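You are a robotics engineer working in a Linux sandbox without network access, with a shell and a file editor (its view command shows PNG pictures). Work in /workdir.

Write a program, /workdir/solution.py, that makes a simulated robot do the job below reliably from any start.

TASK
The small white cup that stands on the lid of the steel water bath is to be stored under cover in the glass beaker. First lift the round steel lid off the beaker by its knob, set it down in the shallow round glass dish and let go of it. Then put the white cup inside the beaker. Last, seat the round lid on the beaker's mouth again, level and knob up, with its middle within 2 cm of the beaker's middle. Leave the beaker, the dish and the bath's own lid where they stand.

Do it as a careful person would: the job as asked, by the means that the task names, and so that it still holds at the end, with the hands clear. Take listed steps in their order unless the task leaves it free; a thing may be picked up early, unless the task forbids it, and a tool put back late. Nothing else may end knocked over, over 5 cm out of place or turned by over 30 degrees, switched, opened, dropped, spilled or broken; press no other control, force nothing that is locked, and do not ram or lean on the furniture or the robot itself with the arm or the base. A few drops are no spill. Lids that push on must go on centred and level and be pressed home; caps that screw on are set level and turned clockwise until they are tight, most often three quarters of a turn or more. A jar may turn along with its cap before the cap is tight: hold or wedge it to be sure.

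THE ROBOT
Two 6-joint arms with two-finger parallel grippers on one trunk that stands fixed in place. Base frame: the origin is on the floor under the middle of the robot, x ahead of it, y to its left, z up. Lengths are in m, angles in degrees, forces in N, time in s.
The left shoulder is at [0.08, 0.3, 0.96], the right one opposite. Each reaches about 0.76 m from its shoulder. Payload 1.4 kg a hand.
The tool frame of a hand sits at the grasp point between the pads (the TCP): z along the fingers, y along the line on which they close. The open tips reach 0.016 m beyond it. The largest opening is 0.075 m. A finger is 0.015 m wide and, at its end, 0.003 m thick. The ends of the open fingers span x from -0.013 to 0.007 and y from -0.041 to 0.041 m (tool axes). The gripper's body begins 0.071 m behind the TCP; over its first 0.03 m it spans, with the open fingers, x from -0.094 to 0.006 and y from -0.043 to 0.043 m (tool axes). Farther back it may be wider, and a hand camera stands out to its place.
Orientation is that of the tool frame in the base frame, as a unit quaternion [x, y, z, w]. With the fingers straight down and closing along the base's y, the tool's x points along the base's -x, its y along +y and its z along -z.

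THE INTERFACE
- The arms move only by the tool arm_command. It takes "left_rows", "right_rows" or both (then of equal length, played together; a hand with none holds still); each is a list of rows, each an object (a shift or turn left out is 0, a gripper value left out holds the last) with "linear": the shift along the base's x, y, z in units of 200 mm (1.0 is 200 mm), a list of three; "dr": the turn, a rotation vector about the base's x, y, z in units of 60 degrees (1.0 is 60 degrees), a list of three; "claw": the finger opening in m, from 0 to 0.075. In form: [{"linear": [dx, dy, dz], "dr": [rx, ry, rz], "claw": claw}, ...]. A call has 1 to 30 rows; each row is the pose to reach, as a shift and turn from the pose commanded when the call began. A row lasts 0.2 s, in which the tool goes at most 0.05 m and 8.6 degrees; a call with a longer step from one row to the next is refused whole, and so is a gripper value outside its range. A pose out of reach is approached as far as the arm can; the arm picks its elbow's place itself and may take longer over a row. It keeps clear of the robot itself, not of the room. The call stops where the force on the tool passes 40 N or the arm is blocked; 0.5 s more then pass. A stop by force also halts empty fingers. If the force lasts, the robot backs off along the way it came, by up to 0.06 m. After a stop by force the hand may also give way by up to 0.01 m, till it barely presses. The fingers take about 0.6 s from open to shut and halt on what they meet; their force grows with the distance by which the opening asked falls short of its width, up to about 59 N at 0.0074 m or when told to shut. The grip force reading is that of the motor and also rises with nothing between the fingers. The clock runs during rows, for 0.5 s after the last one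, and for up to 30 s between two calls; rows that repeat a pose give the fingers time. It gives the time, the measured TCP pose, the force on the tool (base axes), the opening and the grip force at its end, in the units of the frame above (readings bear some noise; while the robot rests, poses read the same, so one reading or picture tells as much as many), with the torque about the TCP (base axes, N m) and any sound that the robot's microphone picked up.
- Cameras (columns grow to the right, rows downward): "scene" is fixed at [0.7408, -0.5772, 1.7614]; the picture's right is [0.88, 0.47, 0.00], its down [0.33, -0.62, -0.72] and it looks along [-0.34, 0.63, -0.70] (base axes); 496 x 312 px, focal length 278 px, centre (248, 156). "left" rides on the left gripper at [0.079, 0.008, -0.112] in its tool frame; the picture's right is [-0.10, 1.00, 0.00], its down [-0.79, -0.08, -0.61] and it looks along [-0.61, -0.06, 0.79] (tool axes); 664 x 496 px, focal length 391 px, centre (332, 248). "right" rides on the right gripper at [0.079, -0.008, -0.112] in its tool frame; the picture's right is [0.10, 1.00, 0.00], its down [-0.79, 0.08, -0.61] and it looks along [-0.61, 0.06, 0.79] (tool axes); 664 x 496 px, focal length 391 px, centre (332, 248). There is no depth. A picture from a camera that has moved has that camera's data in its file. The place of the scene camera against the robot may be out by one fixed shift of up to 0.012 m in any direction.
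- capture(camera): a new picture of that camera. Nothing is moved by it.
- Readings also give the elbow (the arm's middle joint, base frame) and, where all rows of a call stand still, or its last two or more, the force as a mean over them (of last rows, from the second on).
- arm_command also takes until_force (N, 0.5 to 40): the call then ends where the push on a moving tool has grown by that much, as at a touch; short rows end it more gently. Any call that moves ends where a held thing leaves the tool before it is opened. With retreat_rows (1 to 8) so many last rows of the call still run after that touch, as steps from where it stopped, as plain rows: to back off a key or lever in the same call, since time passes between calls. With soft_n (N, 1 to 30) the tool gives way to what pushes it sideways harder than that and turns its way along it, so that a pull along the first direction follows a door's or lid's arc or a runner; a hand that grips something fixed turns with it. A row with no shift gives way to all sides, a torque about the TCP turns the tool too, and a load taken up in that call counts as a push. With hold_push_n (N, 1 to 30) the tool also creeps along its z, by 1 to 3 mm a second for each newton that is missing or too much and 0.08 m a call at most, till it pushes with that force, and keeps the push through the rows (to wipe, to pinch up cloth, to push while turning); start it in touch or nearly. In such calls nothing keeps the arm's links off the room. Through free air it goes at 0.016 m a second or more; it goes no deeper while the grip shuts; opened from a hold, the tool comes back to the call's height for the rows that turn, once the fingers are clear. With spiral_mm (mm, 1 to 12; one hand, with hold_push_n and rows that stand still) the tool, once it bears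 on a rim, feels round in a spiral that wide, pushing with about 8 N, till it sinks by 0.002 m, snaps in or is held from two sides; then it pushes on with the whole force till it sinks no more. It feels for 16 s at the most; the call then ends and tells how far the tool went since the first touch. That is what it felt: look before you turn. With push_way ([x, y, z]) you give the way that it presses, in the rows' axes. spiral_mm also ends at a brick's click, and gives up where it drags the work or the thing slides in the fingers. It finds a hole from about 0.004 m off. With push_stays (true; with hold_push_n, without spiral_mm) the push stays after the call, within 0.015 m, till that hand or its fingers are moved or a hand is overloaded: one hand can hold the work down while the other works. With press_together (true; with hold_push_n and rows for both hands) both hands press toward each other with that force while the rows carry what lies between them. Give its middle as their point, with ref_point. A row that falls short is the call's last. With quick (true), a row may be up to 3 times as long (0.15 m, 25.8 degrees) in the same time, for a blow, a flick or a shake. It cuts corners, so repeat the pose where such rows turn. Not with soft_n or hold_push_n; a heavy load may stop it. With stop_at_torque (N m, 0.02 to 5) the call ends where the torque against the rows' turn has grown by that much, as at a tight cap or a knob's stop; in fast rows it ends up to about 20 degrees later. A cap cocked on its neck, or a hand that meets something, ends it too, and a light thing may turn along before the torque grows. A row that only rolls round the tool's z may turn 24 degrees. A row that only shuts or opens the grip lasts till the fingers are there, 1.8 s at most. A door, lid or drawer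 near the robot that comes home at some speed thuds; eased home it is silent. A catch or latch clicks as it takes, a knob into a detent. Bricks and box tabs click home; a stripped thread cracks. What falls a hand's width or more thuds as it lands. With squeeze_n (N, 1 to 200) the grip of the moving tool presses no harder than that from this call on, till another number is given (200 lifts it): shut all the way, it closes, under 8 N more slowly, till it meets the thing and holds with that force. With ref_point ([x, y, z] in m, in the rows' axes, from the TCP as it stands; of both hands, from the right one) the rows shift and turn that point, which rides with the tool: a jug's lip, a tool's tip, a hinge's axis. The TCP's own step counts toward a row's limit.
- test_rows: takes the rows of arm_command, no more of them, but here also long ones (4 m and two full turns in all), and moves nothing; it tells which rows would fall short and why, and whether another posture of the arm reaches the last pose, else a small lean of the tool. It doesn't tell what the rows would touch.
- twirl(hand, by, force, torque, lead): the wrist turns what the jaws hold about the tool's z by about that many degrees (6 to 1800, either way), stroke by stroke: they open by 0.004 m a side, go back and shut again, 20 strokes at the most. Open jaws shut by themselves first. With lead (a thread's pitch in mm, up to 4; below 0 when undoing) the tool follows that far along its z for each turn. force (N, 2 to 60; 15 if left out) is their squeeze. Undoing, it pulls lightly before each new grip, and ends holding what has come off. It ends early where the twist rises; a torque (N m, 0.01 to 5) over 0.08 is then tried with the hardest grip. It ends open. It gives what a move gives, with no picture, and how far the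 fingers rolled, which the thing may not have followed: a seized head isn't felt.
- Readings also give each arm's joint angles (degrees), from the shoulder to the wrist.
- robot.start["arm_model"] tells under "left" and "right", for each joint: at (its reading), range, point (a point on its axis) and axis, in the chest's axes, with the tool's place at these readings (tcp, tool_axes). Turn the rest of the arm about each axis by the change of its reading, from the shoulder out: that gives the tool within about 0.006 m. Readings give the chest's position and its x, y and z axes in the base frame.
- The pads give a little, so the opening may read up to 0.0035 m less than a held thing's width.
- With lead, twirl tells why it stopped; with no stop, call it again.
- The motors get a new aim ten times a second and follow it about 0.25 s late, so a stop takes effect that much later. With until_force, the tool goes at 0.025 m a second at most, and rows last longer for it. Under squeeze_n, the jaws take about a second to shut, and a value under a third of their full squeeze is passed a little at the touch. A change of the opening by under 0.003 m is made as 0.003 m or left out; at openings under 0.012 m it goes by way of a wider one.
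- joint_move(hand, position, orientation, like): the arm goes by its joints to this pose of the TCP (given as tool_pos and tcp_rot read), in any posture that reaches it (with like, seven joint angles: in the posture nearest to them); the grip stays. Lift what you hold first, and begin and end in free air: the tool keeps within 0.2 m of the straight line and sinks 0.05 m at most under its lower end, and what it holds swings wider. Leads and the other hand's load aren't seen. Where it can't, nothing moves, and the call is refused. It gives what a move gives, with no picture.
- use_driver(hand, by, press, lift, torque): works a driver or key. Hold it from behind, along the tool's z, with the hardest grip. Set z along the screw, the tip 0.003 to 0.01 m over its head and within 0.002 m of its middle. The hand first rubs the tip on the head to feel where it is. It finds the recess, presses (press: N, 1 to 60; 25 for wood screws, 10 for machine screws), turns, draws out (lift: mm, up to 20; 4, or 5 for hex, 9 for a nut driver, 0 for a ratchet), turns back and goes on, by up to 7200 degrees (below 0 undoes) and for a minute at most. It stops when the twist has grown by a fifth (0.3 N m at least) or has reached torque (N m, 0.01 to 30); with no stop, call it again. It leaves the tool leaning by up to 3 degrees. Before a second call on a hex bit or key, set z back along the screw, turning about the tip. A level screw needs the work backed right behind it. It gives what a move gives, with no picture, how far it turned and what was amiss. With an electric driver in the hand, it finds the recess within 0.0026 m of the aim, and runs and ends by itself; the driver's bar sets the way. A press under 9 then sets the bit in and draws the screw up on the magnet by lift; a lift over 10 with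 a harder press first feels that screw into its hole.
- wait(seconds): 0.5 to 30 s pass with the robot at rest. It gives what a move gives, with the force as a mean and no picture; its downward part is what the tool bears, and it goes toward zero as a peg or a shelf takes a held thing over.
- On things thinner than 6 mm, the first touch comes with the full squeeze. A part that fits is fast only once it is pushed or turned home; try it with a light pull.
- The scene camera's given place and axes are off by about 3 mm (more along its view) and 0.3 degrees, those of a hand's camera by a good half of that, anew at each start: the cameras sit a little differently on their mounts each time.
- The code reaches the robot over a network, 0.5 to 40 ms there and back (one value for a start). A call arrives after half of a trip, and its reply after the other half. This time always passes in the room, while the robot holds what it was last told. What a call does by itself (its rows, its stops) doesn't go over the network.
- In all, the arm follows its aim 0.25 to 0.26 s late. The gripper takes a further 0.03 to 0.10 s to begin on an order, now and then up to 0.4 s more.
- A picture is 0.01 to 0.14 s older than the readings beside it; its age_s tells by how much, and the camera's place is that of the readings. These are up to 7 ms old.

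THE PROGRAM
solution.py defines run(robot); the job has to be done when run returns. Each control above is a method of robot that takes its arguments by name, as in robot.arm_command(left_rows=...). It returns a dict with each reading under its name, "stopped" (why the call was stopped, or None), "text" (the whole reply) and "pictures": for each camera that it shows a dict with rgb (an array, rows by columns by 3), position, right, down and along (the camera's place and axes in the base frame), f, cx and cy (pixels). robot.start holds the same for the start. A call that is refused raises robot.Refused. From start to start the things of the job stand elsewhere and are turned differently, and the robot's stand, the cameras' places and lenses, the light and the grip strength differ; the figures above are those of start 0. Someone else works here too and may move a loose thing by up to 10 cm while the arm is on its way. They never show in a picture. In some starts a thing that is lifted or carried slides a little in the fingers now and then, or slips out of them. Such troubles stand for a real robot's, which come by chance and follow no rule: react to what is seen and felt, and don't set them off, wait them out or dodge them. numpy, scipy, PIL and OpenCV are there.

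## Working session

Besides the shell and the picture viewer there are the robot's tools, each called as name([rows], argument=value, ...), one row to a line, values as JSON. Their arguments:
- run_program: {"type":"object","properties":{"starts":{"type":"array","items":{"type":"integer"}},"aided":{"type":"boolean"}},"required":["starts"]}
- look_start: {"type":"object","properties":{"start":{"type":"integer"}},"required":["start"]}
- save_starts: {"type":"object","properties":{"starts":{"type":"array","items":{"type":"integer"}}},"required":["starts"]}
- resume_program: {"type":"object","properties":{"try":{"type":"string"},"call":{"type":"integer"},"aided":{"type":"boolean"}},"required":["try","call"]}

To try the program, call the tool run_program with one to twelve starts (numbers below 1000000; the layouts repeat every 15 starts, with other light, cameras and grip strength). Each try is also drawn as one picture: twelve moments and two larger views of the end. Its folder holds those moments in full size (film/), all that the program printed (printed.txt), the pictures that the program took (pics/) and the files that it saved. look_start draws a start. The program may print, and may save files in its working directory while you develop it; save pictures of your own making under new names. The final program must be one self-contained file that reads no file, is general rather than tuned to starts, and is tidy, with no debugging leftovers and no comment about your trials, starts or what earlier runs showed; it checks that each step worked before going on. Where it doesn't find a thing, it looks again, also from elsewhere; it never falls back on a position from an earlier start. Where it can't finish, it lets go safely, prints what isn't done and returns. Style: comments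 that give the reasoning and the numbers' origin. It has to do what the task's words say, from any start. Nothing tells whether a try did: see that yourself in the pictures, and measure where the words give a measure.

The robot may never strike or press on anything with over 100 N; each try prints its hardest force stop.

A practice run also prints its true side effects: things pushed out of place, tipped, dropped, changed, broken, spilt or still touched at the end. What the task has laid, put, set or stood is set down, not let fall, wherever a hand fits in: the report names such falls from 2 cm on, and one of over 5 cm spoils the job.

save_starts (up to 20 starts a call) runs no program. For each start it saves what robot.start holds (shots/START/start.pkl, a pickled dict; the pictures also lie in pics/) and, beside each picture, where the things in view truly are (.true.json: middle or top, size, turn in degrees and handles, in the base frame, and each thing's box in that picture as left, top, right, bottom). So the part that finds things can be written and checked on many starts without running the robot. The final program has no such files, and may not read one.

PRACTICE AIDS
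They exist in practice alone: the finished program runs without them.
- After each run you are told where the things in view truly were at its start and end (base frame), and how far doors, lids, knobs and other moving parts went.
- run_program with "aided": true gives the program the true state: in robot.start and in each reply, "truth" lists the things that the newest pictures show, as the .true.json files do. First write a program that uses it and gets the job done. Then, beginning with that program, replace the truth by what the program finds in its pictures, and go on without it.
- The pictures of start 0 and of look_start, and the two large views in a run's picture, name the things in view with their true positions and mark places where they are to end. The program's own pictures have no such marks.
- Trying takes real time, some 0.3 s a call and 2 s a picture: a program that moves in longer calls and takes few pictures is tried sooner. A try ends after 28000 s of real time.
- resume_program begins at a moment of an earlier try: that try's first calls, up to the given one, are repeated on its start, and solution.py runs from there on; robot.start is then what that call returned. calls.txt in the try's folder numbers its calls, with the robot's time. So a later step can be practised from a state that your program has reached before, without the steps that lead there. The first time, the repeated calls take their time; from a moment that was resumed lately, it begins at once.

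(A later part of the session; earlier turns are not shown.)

```bash
cd /workdir; cat src/a_head.py src/b_vision.py
```

```text
"""Stores the white cup under cover in the glass beaker."""

from collections import namedtuple
from itertools import chain, islice, tee

import cv2
import numpy as np
from scipy.spatial.distance import cdist
from scipy.spatial.transform import Rotation

UP = np.array([0.0, 0.0, 1.0])

BENCH = 0.900
BATH_TOP = 1.187
BEAKER_RIM = BENCH + 0.095
DISH_RIM = BENCH + 0.014
GLASS_FLOOR = BENCH + 0.003
BEAKER_BORE = 0.0315
CUP_HEIGHT, CUP_RADIUS = 0.021, 0.015
KNOB_HEIGHT = 0.022
HANDLE_RADIUS = 0.004
HANDLE_ROD = np.array([[0, 0, z] for z in (4, 9, 14, 19, 24, 28)] + [[0, -1, 32.5], [0, -3.5, 36.5], [0, -7.5, 39]]
                      + [[0, -y, 40] for y in range(12, 74, 8)]) / 1000
HANDLE_ROD = np.vstack([HANDLE_ROD, HANDLE_ROD[::-1] * [1, -1, 1] - [0, 0.148, 0]])
TIP_HOLD = np.array([0.006, 0.0, 0.0163])
PORCH = np.array([-0.07, 0.0, 0.0])

FINGER = np.array([[6.9, 14.8, -30.0], [6.5, 7.5, -11.7], [6.2, 2.7, 16.3],
                   [5.4, 0.1, 16.3], [-7.6, 0.0, 14.6], [-33.7, 0.9, -18.0]]) / 1000
FINGER_ROOT = np.array([[7.0, 27.0, -54.0], [-56.0, 1.0, -46.0]]) / 1000


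class Trouble(Exception):
    """A step did not work out; it may be tried again."""


def turn(vector):
    return cv2.Rodrigues(np.asarray(vector, float))[0]


def turn_between(new, old):
    return Rotation.from_matrix(new @ old.T).as_rotvec()


Stance = namedtuple("Stance", "yaw pitch roll", defaults=[0.0])


def attitude(stances):
    angles = np.multiply(stances, [1, -1, 1]) + [0, 180, 0]
    return Rotation.from_euler("ZYZ", angles, degrees=True).as_matrix()


def heading(yaw):
    return np.stack([np.cos(np.radians(yaw)), np.sin(np.radians(yaw)), np.zeros(np.shape(yaw))], -1)


def unit(vectors):
    return vectors / np.linalg.norm(vectors, axis=-1, keepdims=True)


def at_height(point, height):
    return np.array([point[0], point[1], height])


def apart(a, b):
    return np.linalg.norm((a - b)[..., :2], axis=-1)


def grid(*ranges):
    return np.stack(np.meshgrid(*ranges, indexing="ij"), -1).reshape(-1, len(ranges))


def climb(rate, start, steps):
    pattern = grid(*[[0.0, -1.0, 1.0]] * len(steps)) @ steps
    scale = 1.0
    for _ in range(60):
        trials = start + scale * pattern
        scores = rate(trials)
        best = np.argmax(scores)
        start = trials[best]
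        if best == 0:
            scale /= 2
            if scale < 0.1:
                break
    return start, scores[best]


EDGE, CALM, RISE, FALL, DARK, LIGHT = range(6)


def arc(radius, height, first, last, kind, count):
    angle = np.radians(first + (last - first) * (np.arange(count) + 0.5) / count)
    cos, sin, zero = np.cos(angle), np.sin(angle), np.zeros(count)
    return np.c_[radius * cos, radius * sin, zero + height, -sin, cos, zero, zero + kind, zero]


def line(start, end, kind, count):
    start, end = np.array(start, float), np.array(end, float)
    points = start + ((np.arange(count) + 0.5) / count)[:, None] * (end - start)
    return np.c_[points, np.tile([*(end - start), kind, 0], (count, 1))]


def flanks(low_radius, low, high_radius, high, kind, count):
    foot, top = np.array([0.1 * low_radius, low_radius, low]), np.array([0.1 * high_radius, high_radius, high])
    return np.vstack([line(foot, top, kind, count), line(top * [1, -1, 1], foot * [1, -1, 1], kind, count)])


DISH = arc(0.0435, -0.0005, 0, 360, DARK, 56)
BEAKER = np.vstack([arc(0.0352, -0.0016, -105, 105, RISE, 20), arc(0.0336, -0.0008, -105, 105, FALL, 20),
                    arc(0.0344, -0.0008, 105, 255, DARK, 16)])
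KNOB = np.vstack([arc(0.0064, 0.0084, -80, 80, EDGE, 4), flanks(0.0046, 0.009, 0.0046, 0.015, EDGE, 3),
                  flanks(0.01, 0.02, 0.01, 0.024, EDGE, 2), arc(0.0092, 0.0252, 110, 250, EDGE, 7),
                  arc(0.0085, 0.0178, -70, 70, EDGE, 5)])
LID = np.vstack([arc(0.0337, 0.004, 60, 300, EDGE, 28), arc(0.0337, 0.004, -60, 60, LIGHT, 8),
                 arc(0.034, 0.0003, -80, 80, EDGE, 12), arc(0.0268, 0.0077, -100, 100, EDGE, 8), KNOB])
COVERED_BEAKER = np.vstack([LID, BEAKER[:40]])
CUP_FROM_SIDE = np.vstack([arc(0.0138, 0.021, 0, 360, LIGHT, 20), flanks(0.0152, 0.0172, 0.0152, 0.0205, FALL, 3),
                           flanks(0.012, 0.002, 0.0135, 0.016, EDGE, 8), arc(0.012, -0.0004, -75, 75, RISE, 10),
                           arc(0.0152, 0.0173, -75, 75, FALL, 10)])
CUP_FROM_ABOVE = np.vstack([arc(0.0137, 0.021, 0, 360, RISE, 32), arc(0.0146, 0.021, -110, 110, LIGHT, 10),
                            flanks(0.0153, 0.0172, 0.0153, 0.0205, FALL, 2), arc(0.0153, 0.0171, -75, 75, FALL, 6),
                            flanks(0.0125, 0.002, 0.0144, 0.015, FALL, 6), arc(0.0118, 0.0005, -75, 75, FALL, 8)])
CUP_WALL = np.vstack([flanks(0.012, 0.001, 0.0142, 0.016, FALL, 8), flanks(0.0153, 0.0172, 0.0153, 0.0205, FALL, 2)]
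                     + [line([0, side * 0.019, z], [0, side * 0.03, z], CALM, 6) for side in (1, -1) for z in (0, 0.021)])
CUP_BASE_FIRST = np.vstack([CUP_WALL, arc(0.0118, 0.0, 90, 270, RISE, 12), arc(0.0118, 0.0, -80, 80, EDGE, 6),
                            arc(0.0152, 0.0208, -90, 90, RISE, 14), arc(0.0146, 0.0172, -70, 70, EDGE, 6)])
CUP_MOUTH_FIRST = np.vstack([CUP_WALL, arc(0.0137, 0.021, 0, 360, RISE, 16), arc(0.0152, 0.0208, 90, 270, FALL, 8),
                             arc(0.0146, 0.021, -80, 80, LIGHT, 4), arc(0.0118, 0.0005, -80, 80, FALL, 12)])
HANDLE = np.c_[HANDLE_ROD, np.gradient(HANDLE_ROD, axis=0)][np.r_[:10, 13, 20, 24:34, :3, 31:34]]
HANDLE = np.vstack([np.c_[HANDLE, np.tile([kind, sign * aside], (len(HANDLE), 1))]
                    for kind, aside in ((EDGE, 0.0038), (CALM, 0.0065)) for sign in (1, -1)]
                   + [line([-0.003, y - 0.0025, 0], [-0.003, y + 0.0025, 0], EDGE, 5) for y in HANDLE_ROD[[0, -1], 1]])


class View:
    def __init__(self, picture, pos, rot, eye, eye_axes, width):
        self.grey = cv2.cvtColor(picture["rgb"], cv2.COLOR_RGB2GRAY)
        self.focal, self.middle = picture["f"], np.array([picture["cx"], picture["cy"]]) - 0.5
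        self.pos, self.rot, self.width = pos, rot, width
        self.origin, self.axes = pos + rot @ eye, rot @ eye_axes
        hidden = np.zeros(self.grey.shape, np.uint8)
        for sign in (1, -1):
            corners = np.vstack([FINGER_ROOT[:1], FINGER, FINGER_ROOT[1:]]) + [0, width / 2, 0]
            pixels = self.project(pos + (corners * [1, sign, 1]) @ rot.T)
            cv2.fillPoly(hidden, [pixels.round().astype(np.int32)], 1)
        hidden[int(self.project(pos + rot @ [0.007, 0, -0.05])[1]):] = 1
        self.free = (1 - cv2.dilate(hidden, np.ones((7, 7), np.uint8))).astype(np.float32)
        self.filtered = {}

    def project(self, points):
        local = (points - self.origin) @ self.axes
        return local[..., :2] / np.maximum(local[..., 2:], 1e-3) * self.focal + self.middle

    def rays(self, pixels):
        flat = (pixels - self.middle) / self.focal
        return np.concatenate([flat, np.ones_like(flat[..., :1])], -1) @ self.axes.T

    def straight_edges(self):
        found = cv2.createLineSegmentDetector().detect(self.grey)[0]
        ends = np.zeros((0, 2, 2)) if found is None else found.reshape(-1, 2, 2).astype(float)
        length = np.linalg.norm(ends[:, 0] - ends[:, 1], axis=1)
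        column, row = ends.mean(1).astype(int).T
        keep = (length > 18) & (cv2.erode(self.free, np.ones((15, 15)))[row, column] > 0)
        rays = self.rays(ends[keep])
        return unit(np.cross(rays[:, 0], rays[:, 1])) @ self.rot, np.minimum(length[keep], 120)

    def slopes(self, blur):
        if blur not in self.filtered:
            smooth = cv2.GaussianBlur(self.grey.astype(np.float32), (0, 0), blur)
            first = [cv2.Sobel(smooth, -1, *order, scale=blur / 8) for order in ((1, 0), (0, 1))]
            second = [cv2.Sobel(smooth, -1, *order, scale=blur ** 2 / 4) for order in ((2, 0), (1, 1), (0, 2))]
            self.filtered[blur] = cv2.merge(first + second + [self.free])
        return self.filtered[blur]

    def respond(self, outline, places, frames, blur, faint):
        frames, outline = (frames @ self.axes).astype(np.float32), outline.astype(np.float32)
        points = outline[:, :3] @ frames + ((places - self.origin) @ self.axes).astype(np.float32)[:, None]
        ways = outline[:, 3:6] @ frames
        depth = np.maximum(points[..., 2], 1e-3)
        x, y = points[..., 0] / depth, points[..., 1] / depth
        nx, ny = y * ways[..., 2] - ways[..., 1], ways[..., 0] - x * ways[..., 2]
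        size = np.hypot(nx, ny) + 1e-9
        nx, ny = nx / size, ny / size
        aside = outline[:, 7] / depth * np.hypot(1, x * nx + y * ny)
        x, y = x + nx * aside, y + ny * aside
        focal, column, row = np.float32([self.focal, *self.middle])
        seen = cv2.remap(self.slopes(blur), x * focal + column, y * focal + row, cv2.INTER_LINEAR)
        gx, gy, gxx, gxy, gyy, free = np.moveaxis(seen, -1, 0)
        across = gx * nx + gy * ny
        bend = gxx * nx * nx + 2 * gxy * nx * ny + gyy * ny * ny
        kind = outline[:, 6].astype(int)
        signal = np.where(kind >= DARK, bend, np.where(kind <= CALM, np.abs(across), across))
        signal = np.where((kind == FALL) | (kind == LIGHT), -signal, signal)
        clutter = np.where(kind >= DARK, np.abs(gxx + gyy - bend) + np.abs(across) / 2, np.abs(gy * nx - gx * ny))
        value = (signal - clutter) / (np.abs(signal) + clutter + faint)
        return np.where(kind == CALM, -np.maximum(value, 0), value), free

    def facing(self, places, axes):
        axes = np.broadcast_to(axes, places.shape)
        side = unit(np.cross(axes, self.origin - places))
        return np.stack([np.cross(side, axes), side, axes], 1)

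    def match(self, outline, places, axes=UP, blur=1.1, faint=3.0, least_seen=0.65):
        frames = np.tile(np.eye(3), (len(places), 1, 1)) if axes is None else self.facing(places, axes)
        scores = []
        for first in range(0, len(places), 200):
            value, free = self.respond(outline, places[first:first + 200], frames[first:first + 200], blur, faint)
            scores.append((value * free).sum(1) / np.maximum(free.sum(1), least_seen * len(outline)))
        return np.concatenate(scores)

    def pixel_steps(self, outline, place):
        ray = place - self.origin
        distance = np.linalg.norm(ray)
        side = unit(np.cross(ray, UP))
        steps = [side, np.cross(ray, side) / distance, ray / np.abs(outline[:, :2]).max()]
        return np.array(steps) * distance / self.focal

    def fit(self, guise, seed):
        outline, height, _, axis, blur, mark = guise
        steps = self.pixel_steps(outline, seed)

        def rate(places):
            return self.match(outline, places, axis, blur) - 0.01 * ((places[:, 2] - height) / 0.004) ** 2

        trials = seed + grid(np.arange(-4, 5), np.arange(-4, 5), np.arange(-3, 4)) @ steps
        place, score = climb(rate, trials[np.argmax(rate(trials))], steps / 2)
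        if mark is not None:
            around = place + grid([-1, 0, 1], np.arange(-2, 3), [0]) @ steps
            score = min(score, 2.5 * self.match(mark, around, axis, faint=12.0).max())
        return place, score

    def best_fit(self, guise, places):
        if len(places) == 0:
            return None, 0.0
        scores = self.match(guise.outline, places, guise.axis, 1.64 * guise.blur, 2.0)
        pixels, fits = self.project(places), []
        for _ in range(5):
            best = np.argmax(scores)
            fits.append(self.fit(guise, places[best]))
            scores[np.linalg.norm(pixels - pixels[best], axis=1) < 8] = -1
        return max(fits, key=lambda found: found[1])

    def track(self, guise, place):
        steps = self.pixel_steps(guise.outline, place)
        span = 0.012 / np.linalg.norm(steps[0])
        across = np.arange(-span, span, 3)
        return self.best_fit(guise, place + grid(across, across, [-1.5, 0, 1.5]) @ steps)

    def search(self, guise, allowed):
        (rows, columns), height = self.grey.shape, guise.height
        rays = self.rays(grid(np.arange(0.0, columns, 3), np.arange(-30.0, 0.7 * rows, 3)))
        rays = rays[rays[:, 2] * (height - self.origin[2]) > 1e-6]
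        places = self.origin + rays * ((height - self.origin[2]) / rays[:, 2:])
        return self.best_fit(guise, places[allowed(places)])

    def hide(self, outline, place, axis):
        pixels = self.project(place + outline[:, :3] @ self.facing(place[None], axis)[0])
        hull = cv2.convexHull(pixels.round().astype(np.int32))
        cv2.fillPoly(self.free, [hull], 0)
        cv2.polylines(self.free, [hull], True, 0, 7)
        self.filtered = {}

    def fit_handle(self, near, span):
        def rater(blur):
            def rate(places):
                return self.match(HANDLE, places, None, blur, 2.0, 1.0) - 0.02 * np.sum(((places - near) / span) ** 2, 1)
            return rate

        trials = near + grid(*[np.arange(-far, far, step) for far, step in zip(span, (0.004, 0.002, 0.002))])
        seeds = trials[np.argsort(-rater(1.8)(trials))[:8]]
        steps = self.pixel_steps(HANDLE, seeds[0])
        foot, score = max((climb(rater(1.1), seed, steps) for seed in seeds), key=lambda found: found[1])
        width = 2 * HANDLE_RADIUS * self.focal / np.linalg.norm(foot - self.origin)
        cv2.polylines(self.free, [self.project(foot + HANDLE_ROD).round().astype(np.int32)], False, 0, int(width) + 2)
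        self.filtered = {}
        return foot, score

    def bench_edge(self):
        ahead = np.arange(0.5, 0.24, -0.002)
        points = grid(ahead, self.origin[1] + np.linspace(-0.08, 0.08, 33), [BENCH])
        pixels = self.project(points).reshape(len(ahead), -1, 2).astype(np.float32)
        seen = cv2.remap(self.grey, pixels, None, cv2.INTER_LINEAR, borderMode=cv2.BORDER_REPLICATE) + 1.0
        darker = np.flatnonzero(np.quantile(seen[3:] / seen[:-3], 0.7, axis=1) < 0.85)
        if len(darker) == 0:
            raise Trouble("the bench's edge is not in view")
        return ahead[darker[0] + 3]

    def fit_held(self, outline, place, axis, pivot):
        """pivot: height on the thing's axis about which it may have tilted."""
        hinge = place + axis * pivot
        tilts = unit(np.array([np.cross(self.rot[:, 1], axis), self.rot[:, 1]]))

        def unpack(trials):
            axes = unit(axis + trials[:, 3:] @ tilts)
            return trials[:, :3] - axes * pivot, axes

        def rater(blur):
            def rate(trials):
                moved = np.linalg.norm(trials[:, :3] - hinge, axis=1) / 0.006
                tilted = np.linalg.norm(trials[:, 3:], axis=1) / 0.15
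                return self.match(outline, *unpack(trials), blur=blur) - 0.01 * (moved ** 2 + tilted ** 2)
            return rate

        steps = np.diag([0, 0, 0, 1, 1]) / self.focal * 0.14 / np.abs(outline[:, :2]).max()
        steps[:3, :3] = self.pixel_steps(outline, hinge)
        trials = np.r_[hinge, 0, 0] + grid(np.arange(-6, 7, 3), np.arange(-24, 25, 3), np.arange(-3, 4, 1.5),
                                           np.arange(-12, 13, 3), [0]) @ steps
        scores = rater(1.8)(trials)
        fits = [climb(rater(1.1), trials[i], steps) for i in np.argsort(-scores)[:3]]
        best, score = max(fits, key=lambda found: found[1])
        places, axes = unpack(best[None])
        return places[0], axes[0], score


def camera_shift(views):
    def rater(blur):
        def rate(shifts):
            total = 0.0
            for view in views:
                parts = []
                for sign, kind in ((1, RISE), (-1, FALL)):
                    corners = (FINGER + [0, view.width / 2, 0]) * [1, sign, 1]
                    parts += [line(a, b, kind, n) for a, b, n in zip(corners, corners[1:], (6, 12, 2, 6, 8))]
                frames = np.broadcast_to(view.rot.T, (len(shifts), 3, 3))
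                total += view.respond(np.vstack(parts), view.pos - shifts @ view.rot.T, frames, blur, 15.0)[0].mean(1)
            return total / len(views)
        return rate

    trials = grid(*[np.arange(-0.0075, 0.008, 0.0015)] * 3)
    steps = views[0].axes.T @ views[0].rot * [[0.0004], [0.0004], [0.001]]
    rough, _ = climb(rater(2.0), trials[np.argmax(rater(2.0)(trials))], steps)
    return climb(rater(1.0), rough, steps / 2)
```

```bash
cd /workdir; cat src/c_arm.py src/c_plan.py
```

```text
TCP = np.zeros(3)
WRIST = np.array([-0.044, 0.0, -0.166])
Load = namedtuple("Load", "thing least_width foot axis stance")


class Arm:
    def __init__(self, robot, side):
        self.robot, self.side = robot, side
        start = robot.start
        model = start["arm_model"][side]
        self.real = [i for i, axis in enumerate(model["axis"]) if np.any(axis)]
        chest = np.array(start["chest position"])
        self.zero = np.radians(model["at"])[self.real]
        self.limits = np.radians(model["range"])[self.real]
        self.pivots = np.array(model["point"])[self.real] + chest
        self.axes = unit(np.array(model["axis"])[self.real])
        self.tool_pos = np.array(model["tcp"]) + chest
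        self.tool_rot = Rotation.from_matrix(np.array(model["tool_axes"]).T).as_matrix()
        self.offset, self.anchor, self.slack = np.zeros(6), np.zeros(3), np.zeros(6)
        self.read(start)
        self.home, self.stance, self.load = self.joints, Stance(0, 0), None
        picture = start["pictures"][side]
        self.eye = self.rot.T @ (picture["position"] - self.pos)
        camera = Rotation.from_matrix(np.array([picture[key] for key in ("right", "down", "along")]).T)
        self.eye_axes = self.rot.T @ camera.as_matrix()

    def forward(self, joints):
        rot, shift, pivots, axes = np.eye(3), np.zeros(3), [], []
        for pivot, axis, angle in zip(self.pivots, self.axes, joints - self.zero):
            pivots.append(rot @ pivot + shift)
            axes.append(rot @ axis)
            rot = rot @ turn(axis * angle)
            shift = pivots[-1] - rot @ pivot
        pos = rot @ self.tool_pos + shift
        return pos, rot @ self.tool_rot, np.hstack([np.cross(axes, pos - pivots), axes]).T

    def inverse(self, pos, rot, joints):
        for _ in range(30):
            at, facing, jacobian = self.forward(joints)
            error = np.r_[pos - at, turn_between(rot, facing)]
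            if np.abs(error).max() < 2e-5:
                break
            for _ in range(2):
                step = np.linalg.solve(jacobian.T @ jacobian + 1e-5 * np.eye(6), jacobian.T @ error)
                if joints[2] > np.radians(16) or step[2] >= 0:
                    break
                jacobian[:, 2] = 0
            joints = joints + step / max(1.0, np.abs(step).max() / 0.3)
            joints[2] = max(joints[2], np.radians(16))
        return joints

    def pose(self, joints):
        pos, rot, _ = self.forward(joints + self.offset)
        return pos - self.anchor, rot

    def solve(self, pos, rot, joints):
        return self.inverse(pos + self.anchor, rot, joints + self.offset) - self.offset

    def reaches(self, pos, rot, elbow=27):
        joints = self.solve(pos, rot, self.joints)
        margin = np.radians(3)
        return (np.linalg.norm(self.pose(joints)[0] - pos) < 0.001 and joints[2] > np.radians(elbow)
                and np.all((joints > self.limits[:, 0] + margin) & (joints < self.limits[:, 1] - margin)))

    def within_reach(self, pos, rots):
        wrist = pos + self.anchor + rots @ WRIST - self.pivots[0]
        outward, fingers = unit(wrist * [1, 1, 0]), rots[:, :, 2]
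        last_link = unit(outward * np.sum(outward * fingers, 1, keepdims=True) + fingers * UP)
        shoulder = 0.02 * outward + (self.pivots[1] - self.pivots[0]) * UP
        return np.linalg.norm(wrist - 0.074 * last_link - shoulder, axis=1) < 0.512

    def reachable(self, points, stance, hold=TCP):
        for yaw, pitch in grid(np.linspace(stance.yaw, self.azimuth(points[0]), 4), np.arange(stance.pitch, 91)):
            rot = attitude([yaw, pitch, stance.roll])
            if all(self.reaches(point - rot @ hold, rot) for point in points):
                return Stance(yaw, pitch, stance.roll)
        raise Trouble("out of the %s arm's reach" % self.side)

    def azimuth(self, point):
        x, y, _ = point - self.pivots[0]
        return np.degrees(np.arctan2(y, x))

    def read(self, reply):
        pos = np.array(reply[self.side + "_tool_pos"])
        rot = Rotation.from_quat(reply[self.side + "_tcp_rot"]).as_matrix()
        self.joints = self.inverse(pos, rot, np.radians(reply[self.side + "_joint angles"])[self.real])
        self.pos, self.rot = self.pose(self.joints)
        self.width = reply[self.side + "_width"]

    def send(self, rows, **options):
        try:
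            reply = self.robot.arm_command(**{self.side + "_rows": rows}, **options)
        except self.robot.Refused as refusal:
            raise Trouble("the %s arm refuses the move (%s)" % (self.side, refusal))
        self.read(reply)
        stopped = reply["stopped"] or ""
        if stopped:
            self.slack = np.zeros(6)
        if self.load and (self.width < self.load.least_width or "left the tool" in stopped):
            self.report_loss()
        if stopped:
            raise Trouble("the %s arm %s" % (self.side, stopped))

    def report_loss(self):
        lost, self.load = self.load.thing, None
        lost.place = None
        raise Trouble("the %s has slipped out of the fingers" % lost.name)

    def move(self, pos, rot, step=0.035):
        shift, swing = pos - self.pos, turn_between(rot, self.rot)
        count = int(max(1, np.ceil(np.linalg.norm(shift) / step), np.ceil(np.linalg.norm(swing) / np.radians(6))))
        count = min(count, 29)
        from_pos, from_rot, _ = self.forward(self.joints + self.slack)
        joints, rows = self.joints, []
        for share in np.arange(1, count + 1) / count:
            goal = self.solve(self.pos + shift * share, turn(swing * share) @ self.rot, joints)
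            stretch = apart(self.pos + shift * share, self.pivots[0])
            play = np.radians([0.14, 1.15 * stretch, 0.25, 0.28, 0.15, 0.2])
            moving = np.abs(goal - joints) > np.radians(0.06) / count
            self.slack = np.where(moving, np.sign(goal - joints) * play, self.slack)
            joints = goal
            to_pos, to_rot, _ = self.forward(joints + self.slack)
            rows.append({"linear": ((to_pos - from_pos) / 0.2).tolist(),
                         "dr": (np.degrees(turn_between(to_rot, from_rot)) / 60).tolist()})
        self.send(rows + rows[-1:])
        self.slack = self.slack + 0.5 * (joints - self.joints)

    def at(self, hold):
        return self.pos + self.rot @ hold

    def go(self, point, stance=None, hold=TCP, step=0.035):
        self.stance = self.reachable([point], stance or self.stance, hold)
        rot = attitude(self.stance)
        self.move(point - rot @ hold, rot, step)

    def settle(self, point, stance=None, hold=TCP):
        for again in range(4):
            before = self.at(hold)
            self.go(point, stance, hold, step=0.01)
            miss = np.linalg.norm(point - self.at(hold))
            if miss < 0.0015:
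                break
            if again and miss > 0.007 and np.linalg.norm(self.at(hold) - before) < 0.5 * miss:
                raise Trouble("something is in the %s hand's way" % self.side)

    def travel(self, point, stance, hold, height):
        here = self.at(hold)
        if apart(point, here) > 0.04:
            if here[2] < height - 0.005:
                self.go(at_height(here, height), None, hold)
            near, far = sorted((here, point), key=lambda end: end[0])
            if np.abs(far - near)[:2].min() > 0.015 and max(near[1], far[1]) > -0.2:
                self.go(np.array([near[0], far[1], max(height, here[2])]), stance, hold)
            if point[2] < height - 0.005:
                self.go(at_height(point, height), stance, hold)
        self.go(point, stance, hold)

    def grip(self, width, **options):
        self.send([{"claw": float(width)}], **options)

    def seize(self, thing, squeeze, narrowest, widest, shut=0.0):
        foot, axis, opening = self.rot.T @ (thing.place - self.pos), self.rot.T @ thing.guise.axis, self.width
        self.grip(shut, squeeze_n=squeeze)
        if not narrowest < self.width < widest:
            self.grip(opening)
            raise Trouble("the fingers have missed the %s" % thing.name)
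        self.load = Load(thing, (self.width + 2 * shut) / 3, foot, axis, self.stance)

    def release(self, width):
        self.load = None
        self.grip(width)

    def carry(self, point, stance=None, step=0.035):
        self.go(point, stance, self.load.foot, step)

    def levelled(self, stance):
        x, y, z = self.load.axis
        if attitude(stance)[2] @ self.load.axis > np.cos(np.radians(6)):
            return stance
        return Stance(stance.yaw, *np.degrees([np.arccos(-z), np.arctan2(y, -x)]))

    def look_past_load(self, outline, pivot):
        view, load = self.look(), self.load
        foot, axis, score = view.fit_held(outline, self.at(load.foot), self.rot @ load.axis, pivot)
        if score < 0.12:
            self.report_loss()
        if score > 0.25:
            self.load = load = load._replace(foot=self.rot.T @ (foot - self.pos), axis=self.rot.T @ axis)
        view.hide(outline, self.at(load.foot), self.rot @ load.axis)
        return view

    def shoot(self):
        return self.robot.capture(camera=self.side)["pictures"][self.side], self.joints, self.width

    def view(self, shot):
        picture, joints, width = shot
        return View(picture, *self.pose(joints), self.eye, self.eye_axes, width)

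    def look(self):
        return self.view(self.shoot())

    def calibrate(self, shots):
        shift, score = camera_shift([self.view(shot) for shot in shots])
        if score < 0.3:
            raise Trouble("the %s camera does not show its fingers" % self.side)
        self.eye = self.eye + shift
        edges = [(shot[1], *self.view(shot).straight_edges()) for shot in shots]

        def rater(spread):
            def rate(offsets):
                votes = 0.0
                for joints, normals, lengths in edges:
                    _, rot, jacobian = self.forward(joints)
                    turns = [Rotation.from_rotvec(offsets[:, [i]] * jacobian[3:, 3 + i]) for i in range(3)]
                    rots = (turns[0] * turns[1] * turns[2]).as_matrix() @ rot
                    miss = np.abs(rots @ normals.T).min(1)
                    votes += np.exp(-(miss / spread) ** 2 / 2) @ lengths
                return votes
            return rate

        trials = grid(*[np.radians(np.arange(-9.0, 9.5))] * 3)
        best = trials[np.argmax(np.concatenate([rater(0.014)(some) for some in np.array_split(trials, 60)]))]
        best, _ = climb(rater(0.008), best, np.radians(0.5) * np.eye(3))
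        self.offset = np.r_[0, 0, 0, best]
        self.anchor = self.forward(self.home + self.offset)[0] - self.forward(self.home)[0]
        self.pos, self.rot = self.pose(self.joints)



def rod(start, end):
    return np.linspace(start, end, int(np.linalg.norm(np.subtract(end, start)) / 0.007) + 2)


def ring(middle, radius, thickness):
    points = middle + arc(radius, 0, 0, 360, EDGE, int(radius / 0.001))[:, :3]
    return np.c_[points, np.full(len(points), thickness)]


def box_gap(points, low, high):
    beyond = np.maximum(np.float32(low) - points, points - np.float32(high))
    return np.linalg.norm(np.maximum(beyond, 0), axis=-1) + np.minimum(beyond.max(-1), 0)


SECTIONS = np.array([[-62, -90, 27], [-54, -88, 27], [-44, -66, 22], [-30, -46, 14.8], [-12, -29, 7.5],
                     [16.3, -6.5, 2.7]]) / 1000
FINGER_BACK = 0.0066

BATH_BOX = np.array([[-0.098, -0.36, -0.3], [0.45, 0.071, 0.0]])
BATH_CORNER = rod([-0.094, -0.356, -0.28, 0.006], [-0.094, -0.356, -0.08, 0.006])
PUMP_BOX = np.array([[-0.24, 0.12, -0.3], [0.016, 0.29, -0.175]])
FIXTURES = np.vstack([np.c_[HANDLE_ROD, np.full(len(HANDLE_ROD), HANDLE_RADIUS)],
                      rod([0.014, 0.103, 0.101, 0.014], [0.07, 0.103, 0.101, 0.014])[::2],
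                      rod([0.047, 0.103, 0.115, 0.014], [0.047, 0.103, 0.22, 0.014])[::2]])


class Space:
    def __init__(self, arm, boxes, balls):
        self.arm, self.boxes, self.balls = arm, boxes, balls
        self.camera = arm.eye - 0.012 * arm.eye_axes[:, 2]

    def gap(self, pos, rots, width, balls):
        local = np.float32((balls[:, :3] - pos[:, None]) @ rots)
        x, y, z = np.moveaxis(local, -1, 0)
        edge, thick = (np.interp(z, SECTIONS[:, 0], SECTIONS[:, i]) for i in (1, 2))
        outward = np.abs(y) - width / 2
        gaps = [np.maximum.reduce([x - FINGER_BACK, 0.75 * (edge - x), -outward, 0.93 * (outward - thick),
                                   z - SECTIONS[-1, 0], -0.071 - z]),
                box_gap(local, [-0.094, -0.043, -0.09], [0.006, 0.043, -0.068]),
                box_gap(local, [-0.02, width / 2 - 0.045, -0.071], [0.006, width / 2, -0.056]),
                box_gap(local, [-0.09, -width / 2, -0.071], [-0.068, 0.045 - width / 2, -0.056]),
                np.maximum(np.hypot(x - WRIST[0], y) - 0.029, z + 0.08),
                np.linalg.norm(local - self.camera, axis=-1) - 0.016,
                np.linalg.norm(balls[:, :3] - (pos + rots @ WRIST + 0.065 * UP)[:, None], axis=-1) - 0.038]
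        return (np.minimum.reduce(gaps) - balls[:, 3]).min(1)

    def room(self, pos, rots, width):
        corners = [[x, side * (width / 2 + thick), z, -0.003] for z, edge, thick in SECTIONS
                   for x in (edge, FINGER_BACK) for side in (1, -1)]
        stalk = np.linspace(np.r_[self.camera, 0.016], np.r_[WRIST[0], 0, -0.13, 0], 5)
        hand = np.vstack([corners, stalk, grid([-0.094, 0.006], [-0.043, 0.043], [-0.09], [0])])
        rooms = []
        for first in range(0, len(pos), 200):
            some = pos[first:first + 200], rots[first:first + 200]
            points = np.float32(some[0][:, None] + hand[:, :3] @ some[1].swapaxes(1, 2))
            gaps = [(box_gap(points, *box) - hand[:, 3]).min(1) for box in self.boxes]
            rooms.append(np.min(gaps + [self.gap(*some, width, self.balls)], 0))
        return np.concatenate(rooms)

    def room_along(self, pos, rots, width, shifts):
        return np.min([self.room(pos + share * shifts, rots, width) for share in np.arange(1, 7) / 6], 0)

    def room_from_above(self, points, stances, hold, width):
        rots = attitude(stances)
        pos = points - rots @ hold
        above = 0.1 * UP - 0.03 * heading(stances[:, 0])
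        room = np.minimum(self.room(pos, rots, width), self.room_along(pos, rots, width, above))
        return np.where(self.arm.within_reach(pos, rots), room, -1)

    def choose(self, points, stances, costs, hold, width):
        points = np.broadcast_to(points, stances.shape)
        room = self.room_from_above(points, stances, hold, width)
        for i in np.argsort(costs - np.minimum(room, 0.012))[:100]:
            rot = attitude(stances[i])
            if room[i] > 0.003 and self.arm.reaches(points[i] - rot @ hold, rot):
                return Stance(*stances[i])
        return None


UNDER_BAR, PAST_LEG = (0.075, (75, 90)), (0.0, (0, 10, 20, 30, 45))
PUSHES = [(0.075, (90,), 0, -0.0065, 0), (*UNDER_BAR, 90, 0.002, 0), (*UNDER_BAR, 90, 0.005, 12),
          (*PAST_LEG, 90, 0.003, 0), (*PAST_LEG, 90, 0.009, 25)]

Plan = namedtuple("Plan", "stance width hold start way stroke room")


def awkwardness(cups):
    from_bar = np.hypot(cups[..., 0], np.maximum(cups[..., 1], 0))
    return np.linalg.norm((cups - [0.05, 0.037, 0]) * [0.4, 1, 0], axis=-1) + 3 * np.maximum(0.05 - from_bar, 0)


class BathPlanner(Space):
    """Works in the frame of the handle's left foot."""

    WAYS = np.array([[0.09, 0.0], [0.09, 0.02], [0.09, 0.045], [0.09, 0.08], [0.05, 0.05], [0.05, 0.08]])

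    def __init__(self, arm, foot, cup):
        super().__init__(arm, [BATH_BOX], FIXTURES)
        self.foot, self.cup = foot, cup - foot
        self.cup_wall = np.vstack([ring(self.cup + 0.019 * UP, 0.013, 0.002), ring(self.cup + 0.01 * UP, 0.011, 0.002)])

    def way_in(self, pos, rots, width, fetching):
        back = -unit(rots[:, :, 2] * [1, 1, 0])
        ways = np.array([length * back + rise * UP for length, rise in self.WAYS])
        rooms = []
        for way in ways:
            room = [self.room_along(pos, rots, width, way), self.room_along(pos + way, rots, width, PORCH)]
            room += [self.gap(pos + share * way, rots, width, self.cup_wall) + 0.008 for share in (0.1, 0.2, 0.35)]
            if fetching:
                cups = self.cup_wall[:, :3] + np.linspace(0 * way, way, 12)[:, :, None]
                room.append(cdist(cups.reshape(-1, 3), HANDLE_ROD).reshape(12, len(pos), -1).min((0, 2)) - 0.006)
                room.append(way[:, 2] / 2)
            rooms.append(np.where(self.arm.within_reach(self.foot + pos + way, rots), np.min(room, 0), -1))
        best = np.argmax(rooms, 0), np.arange(len(pos))
        return ways[best], np.array(rooms)[best]

    def place(self, stances, hold, starts, width):
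        rots = attitude(stances)
        pos = self.cup + starts - rots @ hold
        return pos, rots, np.where(self.arm.within_reach(self.foot + pos, rots), self.room(pos, rots, width), -1)

    def grip(self):
        options = grid(np.arange(-48, 16, 3), np.arange(50, 87, 2), np.arange(-12, 25, 4), [0.003, 0.007])
        stances, width = options[:, :3], 0.037
        starts = options[:, 3:] * heading(stances[:, 0]) + 0.011 * UP
        cost = np.abs(options - [0, 50, 0, 0.007]) @ [2e-5, 1e-4, 1e-4, 0.4]
        pos, rots, room = self.place(stances, TIP_HOLD, starts, width)
        top = np.argsort(cost - np.minimum(room, 0.012))[:100]
        ways, way_room = self.way_in(pos[top], rots[top], width, True)
        room = np.minimum(room[top], way_room)
        best = np.argmin(cost[top] - np.minimum(room, 0.012))
        return Plan(Stance(*stances[top[best]]), width, TIP_HOLD, starts[top[best]], ways[best], None, room[best])

    def push(self, width, rolls, face, past, slip):
        options = grid(np.arange(-64, 13, 4), np.arange(68, 89, 2), rolls, [0.009, 0.014])
        stances, heights = options[:, :3], options[:, 3:]
        ahead, aside, along = (heading(stances[:, 0] + face + angle) for angle in (-90, 0, slip))
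        hold = TIP_HOLD - [0, width / 2, 0]
        starts = past * ahead - (CUP_RADIUS + 0.003) * aside + heights * UP
        pos, rots, room = self.place(stances, hold, starts, width)
        keep = np.flatnonzero(room >= min(room.max(), 0))
        lengths = np.arange(0.004, 0.036 if slip else 0.08, 0.004)[:, None, None]
        strokes = lengths * along[keep]
        rooms = np.array([np.minimum(room[keep], self.room(pos[keep] + s, rots[keep], width)) for s in strokes])
        rooms = np.minimum.accumulate(rooms)
        pushed, drawn = lengths * np.cos(np.radians(slip)) - 0.004, 0.42 * lengths * np.sin(np.radians(slip))
        gain = awkwardness(self.cup) - awkwardness(self.cup + pushed * aside[keep] - drawn * ahead[keep])

        def worth(gain, room):
            return np.where(gain > 0.006, gain, -1) + 4 * np.minimum(room, 0.004) + 2 * np.minimum(room, 0.008)

        length, top = np.unravel_index(np.argsort(-worth(gain, rooms), None)[:30], gain.shape)
        ways, way_room = self.way_in(pos[keep[top]], rots[keep[top]], width, False)
        room = np.minimum(rooms[length, top], way_room)
        worths = worth(gain[length, top], room)
        best = np.argmax(worths)
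        index = keep[top[best]]
        return worths[best], Plan(Stance(*stances[index]), width, hold, starts[index], ways[best],
                                  strokes[length[best], top[best]], room[best])

    def plan(self):
        grip = self.grip()
        if grip.room > 0.0045:
            return grip
        worth, push = max((self.push(*manner) for manner in PUSHES), key=lambda option: option[0])
        return push if worth > -0.5 and push.room > grip.room else grip
```

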